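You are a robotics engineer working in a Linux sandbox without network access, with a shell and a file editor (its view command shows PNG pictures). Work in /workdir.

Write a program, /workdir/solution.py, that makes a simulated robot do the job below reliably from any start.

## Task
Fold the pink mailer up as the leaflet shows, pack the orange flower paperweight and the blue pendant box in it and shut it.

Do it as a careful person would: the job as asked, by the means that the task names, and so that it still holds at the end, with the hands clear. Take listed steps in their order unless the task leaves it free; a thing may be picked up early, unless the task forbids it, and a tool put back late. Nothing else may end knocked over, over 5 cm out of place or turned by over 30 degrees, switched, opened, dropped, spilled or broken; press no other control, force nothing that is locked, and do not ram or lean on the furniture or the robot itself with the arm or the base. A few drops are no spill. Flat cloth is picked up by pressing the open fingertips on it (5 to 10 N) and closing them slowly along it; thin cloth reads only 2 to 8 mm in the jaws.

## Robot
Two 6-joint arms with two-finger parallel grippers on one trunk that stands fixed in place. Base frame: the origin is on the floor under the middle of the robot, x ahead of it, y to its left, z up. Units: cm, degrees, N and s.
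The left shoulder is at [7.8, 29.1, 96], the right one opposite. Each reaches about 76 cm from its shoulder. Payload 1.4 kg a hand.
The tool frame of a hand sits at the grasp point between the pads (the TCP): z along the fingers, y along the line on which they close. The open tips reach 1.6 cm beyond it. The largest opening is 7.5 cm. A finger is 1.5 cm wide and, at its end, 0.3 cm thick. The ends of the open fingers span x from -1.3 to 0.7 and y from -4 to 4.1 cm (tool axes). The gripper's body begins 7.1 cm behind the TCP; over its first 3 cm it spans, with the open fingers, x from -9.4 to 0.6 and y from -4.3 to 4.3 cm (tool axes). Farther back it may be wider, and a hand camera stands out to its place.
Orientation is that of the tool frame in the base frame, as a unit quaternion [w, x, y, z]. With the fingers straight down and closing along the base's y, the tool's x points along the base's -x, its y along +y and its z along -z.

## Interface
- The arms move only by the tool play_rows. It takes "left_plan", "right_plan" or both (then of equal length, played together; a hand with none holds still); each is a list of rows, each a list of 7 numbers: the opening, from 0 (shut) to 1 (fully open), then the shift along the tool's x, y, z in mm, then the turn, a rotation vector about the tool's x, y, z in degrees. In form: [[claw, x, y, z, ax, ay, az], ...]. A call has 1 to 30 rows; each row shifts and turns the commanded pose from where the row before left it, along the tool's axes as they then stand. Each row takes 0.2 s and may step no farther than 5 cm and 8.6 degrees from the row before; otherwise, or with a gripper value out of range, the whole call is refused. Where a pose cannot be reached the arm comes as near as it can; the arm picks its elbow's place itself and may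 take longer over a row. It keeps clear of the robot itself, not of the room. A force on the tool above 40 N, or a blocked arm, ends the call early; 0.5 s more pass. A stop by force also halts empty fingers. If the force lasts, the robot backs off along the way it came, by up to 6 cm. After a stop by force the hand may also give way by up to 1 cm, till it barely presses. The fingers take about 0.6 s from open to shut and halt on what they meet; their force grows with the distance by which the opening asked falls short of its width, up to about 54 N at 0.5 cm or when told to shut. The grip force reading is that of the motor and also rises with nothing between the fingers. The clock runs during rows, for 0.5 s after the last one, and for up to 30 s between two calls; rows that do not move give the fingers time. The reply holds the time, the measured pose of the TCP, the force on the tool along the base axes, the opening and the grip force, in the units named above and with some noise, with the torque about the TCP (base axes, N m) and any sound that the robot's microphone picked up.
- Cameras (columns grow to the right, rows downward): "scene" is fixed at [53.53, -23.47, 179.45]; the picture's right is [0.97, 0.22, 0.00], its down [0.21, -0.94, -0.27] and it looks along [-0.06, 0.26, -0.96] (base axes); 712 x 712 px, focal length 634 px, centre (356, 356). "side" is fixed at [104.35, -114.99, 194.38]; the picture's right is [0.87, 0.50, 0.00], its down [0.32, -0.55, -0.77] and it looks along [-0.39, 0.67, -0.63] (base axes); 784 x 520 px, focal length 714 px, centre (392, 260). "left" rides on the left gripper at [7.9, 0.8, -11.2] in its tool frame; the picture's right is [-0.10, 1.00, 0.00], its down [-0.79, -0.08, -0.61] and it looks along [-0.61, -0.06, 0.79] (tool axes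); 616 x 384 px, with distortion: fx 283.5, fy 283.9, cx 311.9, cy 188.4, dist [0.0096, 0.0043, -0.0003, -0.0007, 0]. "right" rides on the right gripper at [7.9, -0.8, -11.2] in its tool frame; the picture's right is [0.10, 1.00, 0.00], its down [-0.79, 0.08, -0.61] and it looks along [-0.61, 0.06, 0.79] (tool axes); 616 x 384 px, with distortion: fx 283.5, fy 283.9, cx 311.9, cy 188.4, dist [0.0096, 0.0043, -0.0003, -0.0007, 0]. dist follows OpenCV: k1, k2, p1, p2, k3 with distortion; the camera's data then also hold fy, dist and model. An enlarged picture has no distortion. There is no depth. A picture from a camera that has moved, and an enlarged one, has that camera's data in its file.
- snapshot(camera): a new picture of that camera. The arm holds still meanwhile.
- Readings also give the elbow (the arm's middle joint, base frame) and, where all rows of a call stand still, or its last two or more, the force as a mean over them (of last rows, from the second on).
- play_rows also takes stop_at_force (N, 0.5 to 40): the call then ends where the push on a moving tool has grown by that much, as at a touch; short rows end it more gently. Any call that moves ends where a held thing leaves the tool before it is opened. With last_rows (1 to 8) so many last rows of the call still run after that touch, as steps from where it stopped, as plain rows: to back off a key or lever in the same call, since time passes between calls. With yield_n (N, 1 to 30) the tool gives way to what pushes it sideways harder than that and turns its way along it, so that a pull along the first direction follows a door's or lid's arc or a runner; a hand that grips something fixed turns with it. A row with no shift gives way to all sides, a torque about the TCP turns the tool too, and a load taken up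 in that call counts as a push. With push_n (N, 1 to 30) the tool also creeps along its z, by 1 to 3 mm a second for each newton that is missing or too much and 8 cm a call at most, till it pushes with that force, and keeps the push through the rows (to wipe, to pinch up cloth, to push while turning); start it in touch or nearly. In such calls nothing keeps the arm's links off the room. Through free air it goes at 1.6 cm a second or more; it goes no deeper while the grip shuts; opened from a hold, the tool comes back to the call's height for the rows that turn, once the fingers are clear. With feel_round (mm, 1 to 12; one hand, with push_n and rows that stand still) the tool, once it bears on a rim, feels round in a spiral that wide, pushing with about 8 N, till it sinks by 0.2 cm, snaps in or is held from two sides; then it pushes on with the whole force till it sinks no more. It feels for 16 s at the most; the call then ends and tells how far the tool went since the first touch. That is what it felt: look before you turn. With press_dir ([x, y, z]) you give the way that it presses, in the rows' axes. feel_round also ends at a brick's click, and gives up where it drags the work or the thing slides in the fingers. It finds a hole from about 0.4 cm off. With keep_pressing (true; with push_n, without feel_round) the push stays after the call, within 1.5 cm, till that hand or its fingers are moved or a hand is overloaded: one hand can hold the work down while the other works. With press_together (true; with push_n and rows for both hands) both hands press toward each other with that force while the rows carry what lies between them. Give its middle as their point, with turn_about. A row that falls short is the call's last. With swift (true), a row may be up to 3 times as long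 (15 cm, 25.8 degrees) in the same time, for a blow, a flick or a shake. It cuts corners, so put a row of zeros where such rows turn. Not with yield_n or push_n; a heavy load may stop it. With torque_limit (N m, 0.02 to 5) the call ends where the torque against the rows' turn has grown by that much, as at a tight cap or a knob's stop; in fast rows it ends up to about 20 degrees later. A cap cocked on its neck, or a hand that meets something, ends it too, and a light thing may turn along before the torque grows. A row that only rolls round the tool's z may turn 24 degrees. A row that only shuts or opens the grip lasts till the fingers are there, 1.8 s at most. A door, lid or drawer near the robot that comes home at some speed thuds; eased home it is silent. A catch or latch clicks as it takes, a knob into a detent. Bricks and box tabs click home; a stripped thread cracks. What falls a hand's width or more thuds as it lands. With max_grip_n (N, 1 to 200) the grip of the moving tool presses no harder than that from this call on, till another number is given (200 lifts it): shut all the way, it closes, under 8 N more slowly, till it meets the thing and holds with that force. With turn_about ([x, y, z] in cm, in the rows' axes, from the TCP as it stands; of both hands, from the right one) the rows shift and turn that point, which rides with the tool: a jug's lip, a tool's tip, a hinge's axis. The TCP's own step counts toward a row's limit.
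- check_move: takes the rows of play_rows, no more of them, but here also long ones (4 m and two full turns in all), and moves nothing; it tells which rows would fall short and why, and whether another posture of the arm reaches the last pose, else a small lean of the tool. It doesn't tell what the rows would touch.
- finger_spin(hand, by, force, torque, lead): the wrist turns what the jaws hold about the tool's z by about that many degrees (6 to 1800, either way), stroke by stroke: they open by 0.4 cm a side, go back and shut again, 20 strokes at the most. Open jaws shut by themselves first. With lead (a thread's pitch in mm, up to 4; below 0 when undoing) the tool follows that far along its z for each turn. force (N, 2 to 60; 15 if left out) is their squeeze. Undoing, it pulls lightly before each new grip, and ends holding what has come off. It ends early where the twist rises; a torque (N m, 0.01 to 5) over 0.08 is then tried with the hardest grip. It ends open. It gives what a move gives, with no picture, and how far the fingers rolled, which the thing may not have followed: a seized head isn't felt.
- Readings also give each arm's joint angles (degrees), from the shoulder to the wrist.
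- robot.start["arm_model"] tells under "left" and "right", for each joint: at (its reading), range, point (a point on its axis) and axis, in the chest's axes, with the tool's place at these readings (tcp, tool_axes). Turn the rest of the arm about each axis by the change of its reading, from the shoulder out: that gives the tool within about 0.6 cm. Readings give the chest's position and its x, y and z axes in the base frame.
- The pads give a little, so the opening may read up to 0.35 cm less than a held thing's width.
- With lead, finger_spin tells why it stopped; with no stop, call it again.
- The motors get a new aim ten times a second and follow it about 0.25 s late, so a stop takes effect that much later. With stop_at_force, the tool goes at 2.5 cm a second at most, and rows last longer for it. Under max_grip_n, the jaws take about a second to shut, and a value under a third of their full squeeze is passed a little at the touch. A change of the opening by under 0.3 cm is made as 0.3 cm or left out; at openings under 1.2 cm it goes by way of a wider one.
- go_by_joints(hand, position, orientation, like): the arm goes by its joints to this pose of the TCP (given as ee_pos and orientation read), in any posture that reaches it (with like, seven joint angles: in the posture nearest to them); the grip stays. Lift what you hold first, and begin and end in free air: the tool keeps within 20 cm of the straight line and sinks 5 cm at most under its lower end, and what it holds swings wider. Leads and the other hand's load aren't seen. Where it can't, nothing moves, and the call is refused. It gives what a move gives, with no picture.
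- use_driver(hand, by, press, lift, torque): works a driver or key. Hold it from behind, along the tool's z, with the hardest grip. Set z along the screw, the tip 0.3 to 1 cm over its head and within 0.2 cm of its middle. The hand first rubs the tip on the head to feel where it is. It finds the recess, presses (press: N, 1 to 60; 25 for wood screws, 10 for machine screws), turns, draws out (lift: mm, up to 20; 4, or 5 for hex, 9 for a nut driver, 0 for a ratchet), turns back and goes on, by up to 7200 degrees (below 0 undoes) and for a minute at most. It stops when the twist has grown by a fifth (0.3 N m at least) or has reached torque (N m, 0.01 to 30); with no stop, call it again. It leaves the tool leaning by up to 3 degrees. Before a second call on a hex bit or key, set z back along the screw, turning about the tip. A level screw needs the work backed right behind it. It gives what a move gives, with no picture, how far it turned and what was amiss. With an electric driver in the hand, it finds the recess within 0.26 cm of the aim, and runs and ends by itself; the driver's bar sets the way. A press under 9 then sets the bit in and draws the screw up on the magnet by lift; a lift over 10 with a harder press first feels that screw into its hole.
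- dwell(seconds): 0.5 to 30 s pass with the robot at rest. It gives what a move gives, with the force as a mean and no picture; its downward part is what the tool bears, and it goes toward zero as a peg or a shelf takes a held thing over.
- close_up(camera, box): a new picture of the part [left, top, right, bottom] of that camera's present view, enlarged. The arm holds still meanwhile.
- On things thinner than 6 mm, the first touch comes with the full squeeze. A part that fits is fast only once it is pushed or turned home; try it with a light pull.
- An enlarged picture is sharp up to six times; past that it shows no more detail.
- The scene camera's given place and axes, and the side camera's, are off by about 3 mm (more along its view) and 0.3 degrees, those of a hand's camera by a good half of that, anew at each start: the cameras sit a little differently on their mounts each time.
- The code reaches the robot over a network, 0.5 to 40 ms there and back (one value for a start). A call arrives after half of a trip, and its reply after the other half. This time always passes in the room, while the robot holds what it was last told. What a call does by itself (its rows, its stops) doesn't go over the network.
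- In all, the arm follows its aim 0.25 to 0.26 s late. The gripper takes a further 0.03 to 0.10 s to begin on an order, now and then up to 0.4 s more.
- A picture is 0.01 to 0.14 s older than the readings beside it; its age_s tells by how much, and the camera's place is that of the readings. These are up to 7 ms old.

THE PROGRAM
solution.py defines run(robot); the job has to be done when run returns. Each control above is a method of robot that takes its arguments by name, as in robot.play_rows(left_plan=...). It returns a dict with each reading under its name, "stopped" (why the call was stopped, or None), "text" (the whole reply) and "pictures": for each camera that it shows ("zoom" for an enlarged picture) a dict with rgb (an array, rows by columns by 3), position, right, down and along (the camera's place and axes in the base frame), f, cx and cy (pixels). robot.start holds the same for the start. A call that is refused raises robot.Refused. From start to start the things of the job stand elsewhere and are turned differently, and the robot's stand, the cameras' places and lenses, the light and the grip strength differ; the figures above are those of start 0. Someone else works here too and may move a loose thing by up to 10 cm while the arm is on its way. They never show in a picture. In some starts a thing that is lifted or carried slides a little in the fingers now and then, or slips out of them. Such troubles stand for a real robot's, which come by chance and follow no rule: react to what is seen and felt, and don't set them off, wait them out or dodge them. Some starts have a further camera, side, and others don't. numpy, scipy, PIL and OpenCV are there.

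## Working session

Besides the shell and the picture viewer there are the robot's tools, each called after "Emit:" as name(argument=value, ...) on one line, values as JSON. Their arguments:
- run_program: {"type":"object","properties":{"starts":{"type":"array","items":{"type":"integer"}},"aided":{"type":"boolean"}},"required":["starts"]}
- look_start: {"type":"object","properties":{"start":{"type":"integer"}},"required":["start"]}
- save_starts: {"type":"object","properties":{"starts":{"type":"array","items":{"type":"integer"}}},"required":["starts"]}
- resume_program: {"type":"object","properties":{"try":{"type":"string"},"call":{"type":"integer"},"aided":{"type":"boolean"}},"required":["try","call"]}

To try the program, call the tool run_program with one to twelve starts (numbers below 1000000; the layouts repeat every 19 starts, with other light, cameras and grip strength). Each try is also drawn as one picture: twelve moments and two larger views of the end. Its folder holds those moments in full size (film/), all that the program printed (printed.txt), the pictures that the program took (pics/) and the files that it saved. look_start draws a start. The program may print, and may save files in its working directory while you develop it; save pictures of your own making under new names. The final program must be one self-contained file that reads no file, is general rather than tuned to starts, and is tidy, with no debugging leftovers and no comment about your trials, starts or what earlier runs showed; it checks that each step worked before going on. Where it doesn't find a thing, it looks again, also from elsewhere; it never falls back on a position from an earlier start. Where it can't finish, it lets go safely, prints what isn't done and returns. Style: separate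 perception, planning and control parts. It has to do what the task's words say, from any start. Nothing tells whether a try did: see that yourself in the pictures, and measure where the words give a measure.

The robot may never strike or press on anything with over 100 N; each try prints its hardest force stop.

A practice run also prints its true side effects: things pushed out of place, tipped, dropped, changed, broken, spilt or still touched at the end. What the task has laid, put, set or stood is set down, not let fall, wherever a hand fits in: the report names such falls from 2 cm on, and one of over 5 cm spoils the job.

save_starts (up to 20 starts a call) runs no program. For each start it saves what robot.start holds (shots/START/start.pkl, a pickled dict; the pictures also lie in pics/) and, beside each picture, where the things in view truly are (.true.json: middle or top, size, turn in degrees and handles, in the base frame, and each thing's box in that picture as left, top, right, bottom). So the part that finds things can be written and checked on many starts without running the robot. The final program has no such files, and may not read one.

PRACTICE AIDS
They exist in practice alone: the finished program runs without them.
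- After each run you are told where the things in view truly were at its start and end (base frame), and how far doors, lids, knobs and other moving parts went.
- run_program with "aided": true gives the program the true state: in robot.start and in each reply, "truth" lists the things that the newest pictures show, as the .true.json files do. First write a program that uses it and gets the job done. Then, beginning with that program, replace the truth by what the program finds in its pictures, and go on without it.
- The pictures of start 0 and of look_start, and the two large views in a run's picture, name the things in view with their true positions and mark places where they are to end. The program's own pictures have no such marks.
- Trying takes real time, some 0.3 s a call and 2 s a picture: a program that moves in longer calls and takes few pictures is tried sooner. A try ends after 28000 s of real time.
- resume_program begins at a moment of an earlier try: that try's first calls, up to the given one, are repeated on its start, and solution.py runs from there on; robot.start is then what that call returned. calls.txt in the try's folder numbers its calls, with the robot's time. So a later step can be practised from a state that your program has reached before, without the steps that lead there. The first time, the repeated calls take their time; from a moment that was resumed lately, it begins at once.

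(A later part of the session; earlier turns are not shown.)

Emit:
resume_program(try="048_start9", call=280, aided=true)

```text
start 9: the program ran to its end; ended at 618 s after 46 calls; force stops 0; side effects: pm box front is still touched; pm box left side is still touched; pm box left inner is still touched; picture: runs/051_start9/film.png
truly, at the start (base frame, cm): pink mailer middle [41.8, 21.4, 74.1], turned -86.0 degrees; orange flower paperweight middle [52.8, -17.4, 76.2], turned -56.0 degrees; pink mailer inside top [42.2, 21.4, 74.3], turned -86.0 degrees; blue pendant box middle [61.5, -11.5, 76.1], turned -51.0 degrees; pink mailer front wall middle [34.1, 20.8, 74.1], turned to 0.0 degrees (shut 90.0, open 0.0); pink mailer left front ear middle [33.4, 31.5, 74.1], turned to -0.0 degrees (shut 90.0, open 0.0); pink mailer right front ear middle [35.0, 10.1, 74.1], turned to -0.0 degrees (shut 90.0, open 0.0); pink mailer left outer wall middle [41.0, 32.8, 74.1], turned to -0.0 degrees (shut 90.0, open 0.0); pink mailer right outer wall middle [42.7, 9.9, 74.1], turned to -0.0 degrees (shut 90.0, open 0.0); pink mailer left wall top middle [40.8, 35.8, 74.1], turned to -0.0 degrees (shut 90.0, open 0.0); pink mailer back wall middle [49.6, 21.9, 74.1], turned to -0.0 degrees (shut 90.0, open 0.0); pink mailer left inner wall middle [40.6, 38.7, 74.1], turned to -0.0 degrees (shut 90.0, open 0.0); pink mailer right wall top middle [42.9, 6.9, 74.1], turned to -0.0 degrees (shut 90.0, open 0.0); pink mailer left back ear middle [48.7, 32.6, 74.1], turned to 0.0 degrees (shut 90.0, open 0.0); pink mailer right back ear middle [50.3, 11.2, 74.1], turned to 0.0 degrees (shut 90.0, open 0.0); pink mailer right inner wall middle [43.1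, 4.0, 74.1], turned to -0.0 degrees (shut 90.0, open 0.0)
truly, at the end (base frame, cm): pink mailer middle [32.0, 23.7, 103.6], turned -108.0 degrees; orange flower paperweight middle [52.8, -17.4, 76.2], turned -56.0 degrees; pink mailer inside top [32.5, 23.6, 103.5], turned -108.0 degrees; blue pendant box middle [61.5, -11.5, 76.1], turned -51.0 degrees; pink mailer left front ear middle [32.7, 28.8, 111.7], turned to 89.6 degrees (shut 90.0, open 0.0); pink mailer left outer wall middle [35.6, 29.4, 109.9], turned to 90.0 degrees (shut 90.0, open 0.0); pink mailer left inner wall middle [35.6, 27.5, 109.8], turned to 123.5 degrees (shut 90.0, open 0.0); pink mailer left wall top middle [36.9, 27.5, 111.9], turned to 27.2 degrees (shut 90.0, open 0.0); pink mailer front wall middle [28.3, 22.0, 108.3], turned to 79.2 degrees (shut 90.0, open 0.0); pink mailer back wall middle [38.1, 22.4, 102.5], turned to 77.3 degrees (shut 90.0, open 0.0); pink mailer left lid wing middle [45.2, 25.9, 111.9], turned to 14.0 degrees (shut 90.0, open 0.0); pink mailer lid middle [42.9, 18.2, 106.7], turned to -0.7 degrees (shut 90.0, open 0.0); pink mailer right front ear middle [28.1, 15.0, 103.1], turned to 90.9 degrees (shut 90.0, open 0.0); pink mailer right back ear middle [33.9, 14.6, 99.1], turned to 71.4 degrees (shut 90.0, open 0.0); pink mailer tuck flap middle [47.4, 14.2, 110.7], turned to -0.8 degrees (shut 90.0, open 0.0); pink mailer right outer wall middle [28.9, 14.3, 97.7], turned to -1.4 degrees (shut 90.0, open 0.0)
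truly, parts that move: pink mailer front wall turns from 90 (shut) to 0 (open) degrees: 0 at the start, 0 to 86.9 on the way, 79.2 at the end; pink mailer left front ear turns from 90 (shut) to 0 (open) degrees: -0 at the start, -0 to 90.5 on the way, 89.6 at the end; pink mailer right front ear turns from 90 (shut) to 0 (open) degrees: -0 at the start, -0 to 91.5 on the way, 90.9 at the end; pink mailer left outer wall turns from 90 (shut) to 0 (open) degrees: -0 at the start, -0 to 90.6 on the way, 90 at the end; pink mailer right outer wall turns from 90 (shut) to 0 (open) degrees: -0 at the start, -1.4 to 0.7 on the way, -1.4 at the end; pink mailer left wall top turns from 90 (shut) to 0 (open) degrees: -0 at the start, -0.1 to 40.3 on the way, 27.2 at the end; pink mailer back wall turns from 90 (shut) to 0 (open) degrees: -0 at the start, -0 to 77.4 on the way, 77.3 at the end; pink mailer left inner wall turns from 90 (shut) to 0 (open) degrees: -0 at the start, -0 to 140.6 on the way, 123.5 at the end
> [90.5, 10.8, 43.0] 2 err [-0.22 -0.07 -0.19] L [ 0.86  1.33 -2.05] gap 3.0 3.0 0.4
K up | moved [0.11 0.09] -2.0 tilt 0 FW=86 BW=76 RFE=92 RBE=87 RIW=17 LFE=90 LBE=92 LOW=90 LWT=10 LIW=42 LLW=3
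   (90, 12, 60) -> [90.3, 12.1, 58.2] 2 err [-0.36 -0.59 -0.38] L [-1.02  0.54 -2.3 ] gap 5.0 5.03 1.1
   (90, 12, 78) -> [90.0, 12.1, 91.6] 2 err [0.22 0.09 0.33] L [-2.43 -0.47 -1.46] gap 5.2 5.03 1.0
   (90, 12, 90) -> [90.5, 10.3, 97.5] 1 err [-0.2   0.15  0.03] L [ 0.59 -0.8  -0.72] gap 3.2 3.35 2.3
TEXT 305 ['stopped in row 3 (left hand): the held thing left the tool; the commanded pose is now the measured one']
   (90, 12, 110) -> [90.5, 9.8, 120.0] 1 err [-0.19  0.13 -0.01] L [ 0.29 -0.72 -0.37] gap 2.7 2.56 0.7
   (90, 12, 130) -> [90.5, 9.0, 140.6] 1 err [-0.22  0.02 -0.11] L [ 0.08 -0.53 -0.01] gap 2.0 1.81 2.0
   (90, 25, 133) -> [90.5, 15.4, 138.4] 2 err [-0.27 -0.09 -0.5 ] L [-0.19  0.72 -1.78] gap 1.6 1.61 5.9
   (90, 45, 126) -> [90.5, 24.4, 135.1] 2 err [-0.38 -0.12 -0.67] L [-0.33  3.09 -5.61] gap 1.2 1.44 13.9
MARK PRE call 313 t 0
    shut [90.5, 26.4, 133.7] [-7.74  0.16  4.09] 1.46 6.9 [1.72 0.15 4.4 ]
    6 [90.5, 27.7, 133.5] [-7.83  0.05  3.78] 1.46 7.1 [ 1.69 -3.66 15.2 ]
TEXT 316 ["left hand out of reach, approached as far as the arm can: row 2 (row 2: the arm would meet the robot's body; short by 0.8 cm and 2.0 degrees)"]
    12 [90.5, 31.1, 132.0] [-7.86 -0.12  3.4 ] 1.46 6.4 [ 0.5  -0.04 14.3 ]
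TEXT 317 ["left hand out of reach, approached as far as the arm can: row 1 (row 1: the arm would meet the robot's body; short by 3.5 cm and 7.0 degrees)"]
    18 [90.5, 33.4, 130.9] [-7.88 -0.14  3.29] 1.43 5.8 [ 1.3  -0.11 13.  ]
TEXT 318 ["left hand out of reach, approached as far as the arm can: row 1 (row 1: the arm would meet the robot's body; short by 3.7 cm and 7.0 degrees)"]
    24 [90.5, 35.2, 130.1] [-7.9  -0.17  3.22] 1.41 4.8 [ 1.2 -0.  11.6]
TEXT 319 ["left hand out of reach, approached as far as the arm can: row 1 (row 1: the arm would meet the robot's body; short by 3.9 cm and 7.0 degrees)"]
    30 [90.5, 36.6, 129.5] [-7.9  -0.19  3.13] 1.41 4.3 [ 1.61  1.16 10.2 ]
    z [90.5, 36.7, 129.4] [-7.9  -0.19  3.13] 1.41 4.3 [ 1.61  1.16 10.2 ]
TEXT 322 ["left hand out of reach, approached as far as the arm can: row 4 (row 4: the arm would meet the robot's body; short by 1.3 cm and 0.0 degrees)"]
roll | moved [-13.88  -6.01] -23.0 tilt 46 FW=79 BW=77 RFE=91 RBE=71 RIW=17 LFE=90 LBE=90 LOW=90 LWT=27 LIW=124 LLW=14
MARK RL call 326 t 0
```

```bash
cd /workdir; ls src tools; wc -l src/*.py; cat b2.sh
```

```text
src:
a_geom.py
b_model.py
c_plan.py
d_ctrl.py
dev1.py
dev2.py
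e1.py
e10.py
e11.py
e12.py
e13.py
e14.py
e15.py
e16.py
e17.py
e18.py
e19.py
e2.py
e20.py
e21.py
e22.py
e23.py
e24.py
e25.py
e26.py
e27.py
e28.py
e29.py
e3.py
e4.py
e5.py
e6.py
e7.py
e8.py
e9.py
extra1.py
kin0.py
lib0.py
lib1.py
x_lab.py

tools:
a1.py
a2.py
a3.py
a4.py
b1.py
b2.py
b3.py
mont.py
off.py
topdown.py
   161 src/a_geom.py
    89 src/b_model.py
   173 src/c_plan.py
   149 src/d_ctrl.py
    15 src/dev1.py
    44 src/dev2.py
    30 src/e1.py
    23 src/e10.py
     9 src/e11.py
    20 src/e12.py
     9 src/e13.py
    27 src/e14.py
    20 src/e15.py
    10 src/e16.py
    14 src/e17.py
    10 src/e18.py
     8 src/e19.py
    25 src/e2.py
    11 src/e20.py
    11 src/e21.py
     7 src/e22.py
     9 src/e23.py
     7 src/e24.py
     5 src/e25.py
     6 src/e26.py
     4 src/e27.py
     9 src/e28.py
     4 src/e29.py
    18 src/e3.py
    25 src/e4.py
    24 src/e5.py
    16 src/e6.py
     8 src/e7.py
    26 src/e8.py
     6 src/e9.py
   108 src/extra1.py
    26 src/kin0.py
    46 src/lib0.py
   117 src/lib1.py
   505 src/x_lab.py
  1834 total
#!/bin/bash
# b2.sh exp [run mark]
( cat src/a_geom.py src/b_model.py src/c_plan.py src/d_ctrl.py src/dev2.py src/x_lab.py src/$1.py
if [ -n "$2" ]; then echo "STATE='$(base64 -w0 runs/$2/mark_$3.pkl)'"; grep "MARK $3 " runs/$2/printed.txt >&2; else echo STATE=None; fi ) > solution.py
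python3 -c "import ast;ast.parse(open('solution.py').read())"
```

```bash
cd /workdir; cat src/a_geom.py src/b_model.py
```

```text
import time

import cv2
import numpy as np
from scipy.spatial import ConvexHull
from scipy.spatial.transform import Rotation

# ============================================================================ geometry

X, Y, Z = np.eye(3)


def unit(v):
    v = np.asarray(v, float)
    return v / np.maximum(np.linalg.norm(v, axis=-1, keepdims=True), 1e-9)


def sin(deg):
    return np.sin(np.radians(deg))


def cos(deg):
    return np.cos(np.radians(deg))


def wrap(deg, period=360):
    return (deg + period / 2) % period - period / 2


def turn(axis, deg):
    """Rotation matrices about a unit axis; the angle may be an array."""
    k = np.cross(np.eye(3), axis)
    deg = np.asarray(deg, float)[..., None, None]
    return np.eye(3) + sin(deg) * k + (1 - cos(deg)) * (k @ k)


def rot_exp(vec):
    return Rotation.from_rotvec(np.radians(vec)).as_matrix()


def rot_log(R):
    return np.degrees(Rotation.from_matrix(R).as_rotvec())


def apply(R, v):
    return (R @ np.asarray(v, float)[..., None])[..., 0]


def transpose(R):
    return np.swapaxes(R, -1, -2)


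# ============================================================================ the arms

SIDE = {"left": 1, "right": -1}
OTHER = {"left": "right", "right": "left"}
JOINT_RANGE = np.array([[-148, 173], [-88, 118], [2, 175], [-88, 88], [2, 178], [-118, 118.0]])
JOINT_FRICTION = np.array([0.3, 1.05, 0.9, 0.7, 0.65, 0.6])  # dead band, degrees
JOINT_STIFFNESS = np.array([80, 80, 80, 10, 10, 10.0])  # N m per radian
UPPER_ARM, FOREARM, WRIST = np.array([0, 0, 26.4]), np.array([-6, 0, 24.5]), 7.4
TIP = np.array([-0.1, 0, 1.6])  # the middle between the fingertips, from the TCP
HAND = np.array([4.4, 0, 16.63]) + TIP  # the same point, from the wrist
FULL_GAP = 7.5
FINGERS_DOWN = np.diag([-1.0, 1, -1])


def link_frames(hand, q):
    """(origin, axes) of the upper arm, the forearm, the wrist link and the fingertips."""
    side = SIDE[hand]
    q = np.moveaxis(np.asarray(q, float), -1, 0)
    swing = turn(Z, -side * q[0])
    upper, fore, wrist = (swing @ turn(Y, a) for a in np.cumsum(q[1:4], axis=0))
    tool = wrist @ turn(X, -side * (q[4] - 90)) @ turn(Z, -side * q[5])
    shoulder = np.array([6, 30 * side, 96]) + 2 * swing[..., 0]
    elbow = shoulder + upper @ UPPER_ARM
    knuckle = elbow + fore @ FOREARM
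    centre = knuckle + WRIST * wrist[..., 2]
    return (shoulder, upper), (elbow, fore), (centre, wrist), (centre + tool @ HAND, tool)


def forward(hand, q):
    return link_frames(hand, q)[3]


def inverse(hand, tip, R):
    """Joint angles for a pose of the fingertips, and the degrees left to the nearest limit."""
    side = SIDE[hand]
    w = np.moveaxis(tip - R @ HAND - [6, 30 * side, 96], -1, 0)
    azimuth = np.degrees(np.arctan2(w[1], w[0]))
    M = turn(Z, -azimuth) @ R
    pitch = np.degrees(np.arctan2(M[..., 0, 2], M[..., 2, 2])) % 360
    yaw = np.degrees(np.arcsin(np.clip(-M[..., 1, 2], -1, 1)))
    M = turn(X, -yaw) @ turn(Y, -pitch) @ M
    roll = np.degrees(np.arctan2(M[..., 1, 0], M[..., 0, 0]))
    out, up = np.hypot(w[0], w[1]) - 2 - WRIST * sin(pitch), w[2] - WRIST * cos(pitch)
    a, b = np.linalg.norm(UPPER_ARM), np.linalg.norm(FOREARM)
    stretch = (out**2 + up**2 - a * a - b * b) / (2 * a * b)
    bend = np.degrees(np.arccos(np.clip(stretch, -1, 1)))
    lift = np.degrees(np.arctan2(out, up) - np.arctan2(b * sin(bend), a + b * cos(bend)))
    elbow = bend + np.degrees(np.arctan2(-FOREARM[0], FOREARM[2]))
    q = np.stack([-side * azimuth, lift, elbow, pitch - lift - elbow, 90 - side * yaw, -side * roll], -1)
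    spare = np.minimum(q - JOINT_RANGE[:, 0], JOINT_RANGE[:, 1] - q).min(-1)
    return q, np.minimum(spare, np.where(stretch < 1, 0.4 * bend - 4, 100 * (1 - stretch) - 4))


def jacobian(hand, q):
    """Shift (cm) and turn (degrees) of the fingertips for a degree of each joint."""
    side = SIDE[hand]
    (shoulder, upper), (elbow, fore), (centre, wrist), (tip, tool) = link_frames(hand, q)
    points = [shoulder - 2 * np.cross(upper[:, 1], Z), shoulder, elbow, elbow + fore @ FOREARM, centre, centre]
    axes = np.array([-side * Z, upper[:, 1], upper[:, 1], upper[:, 1], -side * wrist[:, 0], -side * tool[:, 2]])
    return np.r_[np.radians(np.cross(axes, tip - np.array(points))).T, axes.T]


def beads(a, b, n):
    return np.linspace(np.array(a, float), np.array(b, float), n)


# Spheres (x, y, z, radius) that fill each link, in its frame.
UPPER_BALLS = beads((0, 0, 8, 4), (0, 0, 26.4, 4.2), 4)
FORE_BALLS = np.r_[beads((-5.5, 0, 3, 3.8), (-6, 0, 20, 3.4), 5), [(-6, -1.2, 24.5, 3.6), (-6, 1.2, 24.5, 3.6)]]
WRIST_BALLS = np.array([(-4, 0, -4.5, 3.3), (-4.5, 0, 0, 3.6), (-7.3, 0, 0, 3.6), (0, 0, 0, 3.5)])
PALM_BALLS = np.array(
    [(-4.3, 0, -12.5, 3.2), (-4.3, 0, -15.5, 3.2)]
    + [(x, y, -9.4, 1.6) for x in (-8, -4.3, -0.5) for y in (-3.5, 0, 3.5)]
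    + [(1, 0, -13.7, 1), (3.4, 0, -13.7, 1), (5.8, 0, -13.7, 1), (8.8, 0, -13.7, 2.4)]
)
FINGER_BALLS = np.array(
    [(0, 0.2, -0.4, 0.35), (0.3, 0.25, -1.3, 0.35), (-0.7, 0.25, -1.3, 0.35), (0.2, 0.35, -2.5, 0.45),
     (-1.6, 0.35, -2.5, 0.45), (0.1, 0.55, -4, 0.6), (-1.3, 0.55, -4, 0.6), (-2.6, 0.5, -4, 0.55),
     (-0.2, 0.9, -5.7, 0.9), (-2.2, 0.9, -5.7, 0.9), (-4.2, 0.7, -5.9, 0.8), (-0.5, 1.2, -7.5, 1.2),
     (-3.2, 1.2, -7.5, 1.2), (-5.8, 0.9, -7.6, 0.9), (-8.4, 0.8, -8.2, 0.9)]
)
RADII = np.concatenate([b[:, 3] for b in (UPPER_BALLS, FORE_BALLS, WRIST_BALLS, PALM_BALLS, FINGER_BALLS, FINGER_BALLS)])
FROM_TIP = np.r_[np.full(len(RADII) - 2 * len(FINGER_BALLS), 12.0), -FINGER_BALLS[:, 2], -FINGER_BALLS[:, 2]]


def arm_balls(hand, q, gap):
    """Centres of the spheres that fill an arm, for any number of postures."""
    upper, fore, wrist, tool = link_frames(hand, q)
    finger = FINGER_BALLS[:, :3] + np.asarray(gap, float)[..., None, None] / 2 * Y
    parts = ((upper, UPPER_BALLS), (fore, FORE_BALLS), (wrist, WRIST_BALLS), (tool, PALM_BALLS),
             (tool, finger), (tool, finger * [1, -1, 1]))
    return np.concatenate([p[..., None, :] + balls[..., :3] @ transpose(R) for (p, R), balls in parts], -2)


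class Block:
    """A box-shaped obstacle, given by its corners in a frame."""

    def __init__(self, low, high, origin=(0, 0, 0), axes=np.eye(3)):
        low, high = np.array(low, float), np.array(high, float)
        self.axes, self.half = axes, (high - low) / 2
        self.centre = origin + axes @ (low + high) / 2

    def distance(self, points):
        d = np.abs((points - self.centre) @ self.axes) - self.half
        return np.linalg.norm(np.maximum(d, 0), axis=-1) + np.minimum(d.max(-1), 0)


BEAM = Block((-7.5, -43, 79.8), (16.4, 43, 85.8))
MAST = Block((-7, -5, 85), (3, 5, 160))


# ============================================================================ the mailer

TABLE = 74.0
CARD = 0.3  # thickness
HALF_DEPTH, EAR_U, WALL_U, TOP_U, INNER_U, WING_U = 5.15, 8.49, 8.83, 14.12, 14.81, 7.7
LID_V, TUCK_V = 10.46, 20.42


def blank_panels():
    """name: (parent, point on the crease, way out from it, outline); u to the right, v to the lid."""

    def both(half):
        return half + [(-u, v) for u, v in half[::-1]]

    ear = [(8.5, 5.5), (12.83, 5.5), (13.22, 5.92), (13.22, 8.67), (10.8, 10.07), (8.5, 10.25)]
    front = both([(0.3, -9.35), (0.78, -9.64), (1.07, -10.37), (8.5, -10.37), (8.5, -5.15)])
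    tuck = both([(7.24, 20.42), (7.24, 22.86), (7.07, 23.7), (6.6, 24.42), (5.88, 24.89), (5.04, 25.06)])
    panels = {
        "base": (None, (0, 0), (0, 0), both([(8.83, -5.15), (8.83, 5.15)])),
        "front wall": ("base", (0, -HALF_DEPTH), (0, -1), front),
        "back wall": ("base", (0, HALF_DEPTH), (0, 1), both([(8.5, 5.15), (8.5, 10.46)])),
        "lid": ("back wall", (0, LID_V), (0, 1), both([(7.74, 10.46), (7.74, 20.42)])),
        "tuck flap": ("lid", (0, TUCK_V), (0, 1), tuck),
    }
    for side, s in (("right", 1), ("left", -1)):
        for name, parent, crease, outline in (
            ("front ear", "front wall", EAR_U, [(u, -v) for u, v in ear[::-1]]),
            ("back ear", "back wall", EAR_U, ear),
            ("outer wall", "base", WALL_U, [(8.83, -5.15), (9.4, -5.28), (14.12, -5.28), (14.12, 5.28), (9.4, 5.28), (8.83, 5.15)]),
            ("wall top", side + " outer wall", TOP_U, [(14.12, -4.9), (14.81, -4.87), (14.81, 4.87), (14.12, 4.9)]),
            ("inner wall", side + " wall top", INNER_U, [(14.81, -4.87), (19.88, -4.56), (19.88, 4.56), (14.81, 4.87)]),
            ("lid wing", "lid", WING_U, [(7.74, 10.7), (8.5, 10.85), (9.15, 11.2), (9.85, 11.8), (10.6, 12.6), (12.08, 14.96), (12.08, 18.2), (7.74, 19.75)]),
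        ):
            panels[f"{side} {name}"] = (parent, (s * crease, 0), (s, 0), [(s * u, v) for u, v in outline[::s]])
    flat = lambda points: np.pad(np.array(points, float), [(0, 0)] * (np.ndim(points) - 1) + [(0, 1)])
    return {name: (parent, flat(at), flat(way), flat(outline)) for name, (parent, at, way, outline) in panels.items()}


PANELS = blank_panels()
PANEL_SIDES = {name: ConvexHull(panel[3][:, :2]).equations for name, panel in PANELS.items()}


class Mailer:
    """Where the mailer lies and how far each crease is folded."""

    def __init__(self, xy, yaw, folds=()):
        self.origin, self.yaw = np.array([xy[0], xy[1], TABLE]), yaw
        self.axes = turn(Z, yaw)
        self.folds = {name: 0.0 for name in PANELS}
        self.folds.update(folds)

    def folded(self, changes):
        return Mailer(self.origin, self.yaw, {**self.folds, **changes})

    def at(self, u, v, height=0.0):
        return self.origin + self.axes @ [u, v, height]

    def way(self, u, v, up=0.0):
        return self.axes @ [u, v, up]

    def frames(self):
        """For each panel the (origin, axes) that take a point of the flat blank to its place."""
        frames = {"base": (self.origin + CARD / 2 * Z, self.axes)}
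        for name, (parent, crease, way, _) in PANELS.items():
            if parent:
                origin, axes = frames[parent]
                fold = turn(np.cross(way, Z), self.folds[name])
                frames[name] = (origin + axes @ (crease - fold @ crease), axes @ fold)
        return frames

    def on(self, panel, u, v, inward=0.0):
        """The place of a panel's point, which is given as on the flat blank."""
        origin, axes = self.frames()[panel]
        return origin + axes @ [u, v, inward]

    def facing(self, panel):
        """The way that a panel's inner face looks."""
        return self.frames()[panel][1][:, 2]

    def distances(self, points):
        """For each panel, how far points are from it."""
        distances = {}
        for name, (origin, axes) in self.frames().items():
            local = (points - origin) @ axes
            beside = (local[..., :2] @ PANEL_SIDES[name][:, :2].T + PANEL_SIDES[name][:, 2]).max(-1)
            distances[name] = np.hypot(np.maximum(beside, 0), local[..., 2]) - CARD / 2
        return distances
```

```bash
cd /workdir; cat src/c_plan.py src/d_ctrl.py src/dev2.py
```

```text
# ============================================================================ planning

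REST = np.array([0, -12, 82, 80, 90, 0.0])  # joint angles of an arm that is out of the way
NO_LOAD = np.zeros(6)


class Stuck(Exception):
    """A step can't be planned or didn't work."""


def hand_attitudes():
    leans = [np.eye(3)]
    for tilt in range(8, 73, 8):
        count = 4 * max(2, round(tilt / 8 + 0.6))
        leans += [turn(np.array([cos(a), sin(a), 0]), tilt) for a in np.arange(count) * 360 / count]
    return np.array([lean @ turn(Z, roll) @ FINGERS_DOWN for lean in leans for roll in range(0, 360, 30)])


ATTITUDES = hand_attitudes()


def tip_reach(R, way, gap=0.0):
    """How far the fingertips' ends stand out from their middle along a way."""
    along = np.abs(way @ R)
    return 0.55 * along[..., 0] + (0.22 + gap / 2) * along[..., 1]


class Scene:
    """What the arms have to keep clear of."""

    def __init__(self, mailer, things):
        self.mailer, self.things = mailer, things

    def clearance(self, balls, mailer=None, touching=(), other=None):
        """Spare room of arm postures, in cm beyond what is needed."""
        room = np.minimum(BEAM.distance(balls), MAST.distance(balls)) - RADII - 2
        room[..., :2] = 9
        near_tip = np.minimum(0.12 * FROM_TIP, 1)
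        for name, block in self.things.items():
            gaps = block.distance(balls) - RADII - near_tip
            room = np.minimum(room, np.where(FROM_TIP < 8, 9, gaps) if name in touching else gaps)
        gaps = balls[..., 2] - TABLE
        for name, distance in (mailer or self.mailer).distances(balls).items():
            gaps = np.minimum(gaps, np.where(FROM_TIP < 7, 9, distance) if name in touching else distance)
        gaps = (gaps - RADII) / np.maximum(near_tip, 0.3) - 0.6
        room = np.minimum(room, np.where(FROM_TIP < (2 if touching else 0), 9, gaps)).min(-1)
        return room if other is None else np.minimum(room, arm_clearance(balls, other))


def arm_clearance(balls, other):
    """Spare room between postures of one arm and one or more of the other."""
    other = other.reshape(-1, 3)
    radii = np.resize(RADII, len(other))
    squares = (balls**2).sum(-1)[..., None] + (other**2).sum(-1) - 2 * balls @ other.T
    return ((np.sqrt(np.maximum(squares, 0)) - radii).min(-1) - RADII).min(-1) - 1.3


def tightness(room):
    return np.where(room < 0, 40 - 20 * room, 0) + 1.5 * np.maximum(2 - room, 0) ** 2


class Station:
    """A place that the fingertips have to pass, with what is asked of the hand there.

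    place and liking are functions of the hand's attitudes; liking is a cost, about 1 for a fair one.
    """

    def __init__(self, place, liking, gap=0.0, mailer=None, touching=(), load=NO_LOAD, steady=1.0, turned=np.eye(3), attitudes=None):
        self.place = place if callable(place) else lambda R: np.broadcast_to(place, R.shape[:-1])
        self.liking, self.gap, self.mailer, self.touching, self.steady = liking, gap, mailer, touching, steady
        self.load, self.turned, self.attitudes = np.r_[load, 0, 0, 0][:6], turned, attitudes


class Course:
    """The attitudes in which one hand can pass a row of stations."""

    def __init__(self, scene, hand, stations, attitudes=None, keep=420):
        self.hand, self.stations, self.options = hand, stations, []
        usual = scene.mailer.axes @ ATTITUDES if attitudes is None else attitudes
        for station in stations:
            attitudes = usual if station.attitudes is None else station.attitudes
            R = station.turned @ attitudes
            tips = station.place(R)
            q, spare = inverse(hand, tips, R)
            cost = station.liking(R) + tightness((spare - 7) / 5)
            best = np.argsort(cost)[:keep]
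            best = best[cost[best] <= max(35, cost.min())]
            balls = arm_balls(hand, q[best], station.gap)
            cost = cost[best] + tightness(scene.clearance(balls, station.mailer, station.touching))
            self.options.append((cost, q[best], tips[best], attitudes[best], balls))

    def best(self, other=None, start=None):
        """(cost, poses, spheres) of the best way through, past the other arm's spheres."""
        total, trail, before = None, [], None
        for station, (cost, q, _, R, balls) in zip(self.stations, self.options):
            if other is not None:
                cost = cost + tightness(arm_clearance(balls, other))
            if total is None:
                total = cost if start is None else cost + np.abs(q - start).max(1) / 120
            else:
                swing = np.degrees(np.arccos(np.clip((np.einsum("aij,bij->ab", R, before[1]) - 1) / 2, -1, 1)))
                jump = np.abs(q[:, None] - before[0]).max(-1)
                step = total + station.steady * (swing / 25 + (swing / 22) ** 2) + 50 * (jump > 70)
                trail.append(step.argmin(1))
                total = cost + step.min(1)
            before = q, R
        picks = [total.argmin()]
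        for back in trail[::-1]:
            picks.insert(0, back[picks[0]])
        chosen = [[part[k] for part in option] for option, k in zip(self.options, picks)]
        poses = [Pose(c[2], s.turned @ c[3], s.gap, s.load) for c, s in zip(chosen, self.stations)]
        return total.min(), poses, np.array([c[4] for c in chosen])


class Pose:
    """An aim for one hand: fingertips, attitude, opening and the push (N, N cm) to exert."""

    def __init__(self, tip, R, gap, load=NO_LOAD):
        self.tip, self.R, self.gap, self.load = np.array(tip, float), R, gap, np.r_[load, 0, 0, 0][:6]

    def but(self, shift=0.0, gap=None, load=None):
        return Pose(self.tip + shift, self.R, self.gap if gap is None else gap, self.load if load is None else load)


def plan_transit(scene, hand, start, goal, gap, other):
    """Joint angles that lead an arm from one posture to another through free air."""
    nodes = [start, goal, REST]
    for end in (start, goal):
        tip, R = forward(hand, end)
        home = unit((forward(hand, REST)[0] - tip) * [1, 1, 0])
        for shift in (4 * Z, 10 * Z, 18 * Z, -6 * R[:, 2], 6 * home + 3 * Z, 10 * home + 12 * Z, 5 * X + 6 * Z):
            nodes.append(inverse(hand, tip + shift, R)[0])
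    chance = np.random.default_rng(0)
    mix = chance.dirichlet([1, 1, 0.7], 90) @ np.array(nodes[:3])
    nodes = np.r_[nodes, mix + chance.normal(0, [12, 14, 14, 18, 18, 25], mix.shape)]
    room = lambda q: scene.clearance(arm_balls(hand, q, gap), other=other)
    spare = room(nodes)
    usable = (spare > 1) & (nodes > JOINT_RANGE[:, 0] + 6).all(1) & (nodes < JOINT_RANGE[:, 1] - 6).all(1) & (nodes[:, 2] > 30)
    usable[:2] = True
    nodes, spare = nodes[usable], spare[usable]
    length = (np.abs(nodes[:, None] - nodes) * [1.5, 1.5, 1.5, 1, 1, 0.8]).max(-1) + 8
    checked = set()
    for _ in range(250):
        route = shortest_route(length)
        if route is None:
            break
        for a, b in zip(route, route[1:]):
            if (a, b) not in checked:
                checked.add((a, b))
                share = np.linspace(0, 1, int(length[a, b] / 3) + 2)
                ramp = share * length[a, b] / 15
                need = np.minimum(np.minimum(spare[a] - 0.2 + ramp, spare[b] - 0.2 + ramp[::-1]), 1)
                if (room(nodes[a] + share[:, None] * (nodes[b] - nodes[a])) < need).any():
                    length[a, b] = length[b, a] = np.inf
                    break
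        else:
            return nodes[route[1:]]
    raise Stuck(f"no free way for the {hand} arm")


def shortest_route(length):
    """The shortest way from node 0 to node 1 of a graph, or None."""
    total, back = length[0].copy(), np.zeros(len(length), int)
    for _ in range(5):
        step = total[:, None] + length
        better = step.min(0) < total
        back, total = np.where(better, step.argmin(0), back), np.minimum(total, step.min(0))
    route = [1]
    while route[0]:
        route.insert(0, back[route[0]])
    return route if np.isfinite(total[1]) else None


# ============================================================================ control


class Arm:
    """Turns aims into rows, making up for the joints' offsets, friction and give."""

    def __init__(self, hand, reading):
        self.hand, self.offset, self.rub = hand, np.zeros(6), np.zeros(6)
        self.read(reading)
        self.restart(self.gap)

    def read(self, reading):
        R = Rotation.from_quat(np.roll(reading[self.hand + "_orientation"], -1)).as_matrix()
        self.read_pose = reading[self.hand + "_ee_pos"] + R @ TIP, R
        self.read_joints = inverse(self.hand, *self.read_pose)[0]
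        self.gap = reading[self.hand + "_finger_gap"]
        self.grip = reading[self.hand + "_gripper_force"]
        self.force = np.array(reading[self.hand + "_ft_force"])

    def restart(self, gap):
        """The command has become the measured pose."""
        self.command = self.read_pose
        self.aim = Pose(*self.pose, gap)

    @property
    def joints(self):
        return self.read_joints + self.offset

    @property
    def pose(self):
        return forward(self.hand, self.joints)

    @property
    def tip(self):
        return self.pose[0]

    @property
    def aim_joints(self):
        return inverse(self.hand, self.aim.tip, self.aim.R)[0]

    def balls(self):
        return arm_balls(self.hand, self.aim_joints, self.aim.gap)

    def rows_to_joints(self, q, gap):
        tip, R = forward(self.hand, q)
        rows = []
        while True:
            now, axes = self.command
            shift = axes.T @ ((tip - R @ TIP) - (now - axes @ TIP))
            twist = rot_log(axes.T @ R)
            share = 1 / max(np.linalg.norm(shift) / 4.95, np.linalg.norm(twist) / 8.5, 1)
            turned = axes @ rot_exp(twist * share)
            self.command = now - axes @ TIP + axes @ shift * share + turned @ TIP, turned
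            rows.append([float(x) for x in (np.clip(gap / FULL_GAP, 0, 1), *shift * share * 10, *twist * share)])
            if share == 1:
                return rows

    def deflection(self, pose):
        """Joint angles of a pose, and by how much its load bends the joints."""
        q = inverse(self.hand, pose.tip, pose.R)[0]
        torque = jacobian(self.hand, q).T @ np.r_[np.degrees(pose.load[:3]), pose.load[3:]] / 100
        return q, np.degrees(torque / JOINT_STIFFNESS)

    def rows_to(self, pose):
        (q, bend), (q_before, bend_before) = self.deflection(pose), self.deflection(self.aim)
        self.rub = np.clip(self.rub + (q - q_before + 0.3 * (bend - bend_before)) / 0.12, -1, 1)
        self.aim = pose
        return self.rows_to_joints(q - self.offset + JOINT_FRICTION * self.rub + bend, pose.gap)

    def rows_along(self, poses, step=3.0, swing=6.0):
        rows = []
        for pose in poses:
            a = self.aim
            twist = rot_log(a.R.T @ pose.R)
            count = max(np.linalg.norm(pose.tip - a.tip) / step, np.linalg.norm(twist) / swing, np.linalg.norm((pose.load - a.load)[:3]) / 4, 1)
            for t in np.linspace(0, 1, int(np.ceil(count - 1e-6)) + 1)[1:]:
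                rows += self.rows_to(Pose(a.tip + t * (pose.tip - a.tip), a.R @ rot_exp(t * twist), pose.gap, a.load + t * (pose.load - a.load)))
        return rows

    def rows_through(self, postures, gap):
        rows = []
        for q in postures:
            start = self.aim_joints
            tips, R = forward(self.hand, np.linspace(start, q, 9))
            travel = np.linalg.norm(np.diff(tips, axis=0), axis=1).max() / 4.2
            swing = np.linalg.norm(rot_log(transpose(R[:-1]) @ R[1:]), axis=1).max() / 7.6
            for between in np.linspace(start, q, int(8 * max(travel, swing)) + 2)[1:]:
                rows += self.rows_to(Pose(*forward(self.hand, between), gap))
        return rows

    def rows_to_trim(self):
        """A nudge that takes each joint the last bit through its friction."""
        error = self.aim_joints - self.joints
        command, way = inverse(self.hand, *self.command)[0], np.sign(error)
        held = np.maximum((command - self.read_joints) * way, 0.7 * JOINT_FRICTION)
        off = np.abs(error) > [0.08, 0.1, 0.1, 0.2, 0.2, 0.5]
        self.rub = np.where(off, way, self.rub)
        return self.rows_to_joints(np.where(off, self.read_joints + error + way * held, command), self.aim.gap)


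class Body:
    """Both arms, and the calls that move them."""

    def __init__(self, robot):
        self.robot, self.reading = robot, robot.start
        self.arms = {hand: Arm(hand, robot.start) for hand in SIDE}

    def note(self, reading):
        self.reading = reading
        for arm in self.arms.values():
            if arm.hand + "_ee_pos" in reading:
                arm.read(reading)
        return reading

    def play(self, plans, **options):
        """Plays rows; tells whether they ran to their end."""
        count = max(map(len, plans.values()))
        plans = {hand: rows + [[rows[-1][0], 0, 0, 0, 0, 0, 0]] * (count - len(rows)) for hand, rows in plans.items()}
        for first in range(0, count, 30):
            reply = self.note(self.robot.play_rows(**{hand + "_plan": rows[first:first + 30] for hand, rows in plans.items()}, **options))
            if reply["stopped"] or "out of reach" in reply["text"]:
                for hand in plans:
                    self.arms[hand].restart(self.arms[hand].aim.gap)
                return False
        return True

    def move(self, hand, poses, step=3.0, swing=6.0, **options):
        return self.play({hand: self.arms[hand].rows_along(poses, step, swing)}, **options)

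    def trim(self, hand, tolerance=0.12, tries=2):
        arm = self.arms[hand]
        for _ in range(tries):
            if np.linalg.norm(arm.tip - arm.aim.tip) > tolerance:
                self.play({hand: arm.rows_to_trim()})

    def travel(self, scene, hand, pose):
        """Takes a hand through free air to a pose."""
        arm = self.arms[hand]
        goal = inverse(hand, pose.tip, pose.R)[0]
        way = plan_transit(scene, hand, arm.aim_joints, goal, max(pose.gap, min(arm.gap, 3)), self.arms[OTHER[hand]].balls())
        return self.play({hand: arm.rows_through(way, pose.gap)})

    def rest(self, scene, hand):
        return self.travel(scene, hand, Pose(*forward(hand, REST), self.arms[hand].aim.gap))

    def wait(self, seconds):
        self.note(self.robot.dwell(seconds=seconds))

import base64, zlib, pickle, sys, io
np.set_printoptions(precision=2,suppress=True,linewidth=200)
class Counted:
    def __init__(s,robot,n=0,T=None): s.robot=robot; s.n=n; s.start=robot.start; s.Refused=robot.Refused; s.T=T or {}; s.take(robot.start); s.t=0
    def take(s,r):
        for t in r.get('truth',[]): s.T[t['name'].replace('pink mailer ','')]=t
        s.t=r.get('time_s',0)
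    def __getattr__(s,name):
        def call(**kw):
            s.n+=1; r=getattr(s.robot,name)(**kw); s.take(r)
            if name in('play_rows','dwell','go_by_joints'):
                ex=[l[:200] for l in r['text'].split('\n') if not l.startswith(('left_','right_','chest','time_s','left joints','right joints','stops so far'))]
                if ex: print('TEXT',s.n,ex)
            return r
        return call
class Pk(pickle.Pickler):
    def persistent_id(s,o): return 'robot' if isinstance(o,Counted) else None
    def reducer_override(s,o):
        if isinstance(o,np.ndarray) and o.size>30000: return np.zeros,(o.shape,o.dtype)
        if type(o).__name__ in globals() and type(o) is globals()[type(o).__name__] and hasattr(o,'__dict__') and type(o).__module__==Pk.__module__: return getattr,(Ref(type(o).__name__),'obj'),o.__dict__
        return NotImplemented
class Ref:
    def __init__(s,n): s.n=n
def _dump(o):
    class P(Pk):
        def persistent_id(s,o): return 'robot' if isinstance(o,Counted) else ('new',o.n) if isinstance(o,Ref) else None
    f=io.BytesIO(); P(f).dump(o); return f.getvalue()
def _load(data,robot):
    class H: pass
    class U(pickle.Unpickler):
        def persistent_load(s,k):
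            if k=='robot': return robot
            h=H(); h.obj=object.__new__(globals()[k[1]]); return h
    return U(io.BytesIO(data)).load()
def mark(job,name):
    r=job.body.robot; job.body.reading=None
    open(f'mark_{name}.pkl','wb').write(zlib.compress(pickle.dumps((r.n,r.T,_dump(job))))); print('MARK',name,'call',r.n,'t',r.t)
def restore(robot):
    n,T,d=pickle.loads(zlib.decompress(base64.b64decode(STATE))); return _load(d,Counted(robot,n,T))
def true_mailer(r):
    m=r.T['pink mailer']; return Mailer(m['centre'],m['yaw'],{k:t['now'] for k,t in r.T.items() if 'now' in t})
SHORT=lambda k:''.join(w[0].upper() for w in k.split())
def short(f): return ' '.join(f'{SHORT(k)}={v:.0f}' for k,v in f.items() if abs(v)>.9)
```

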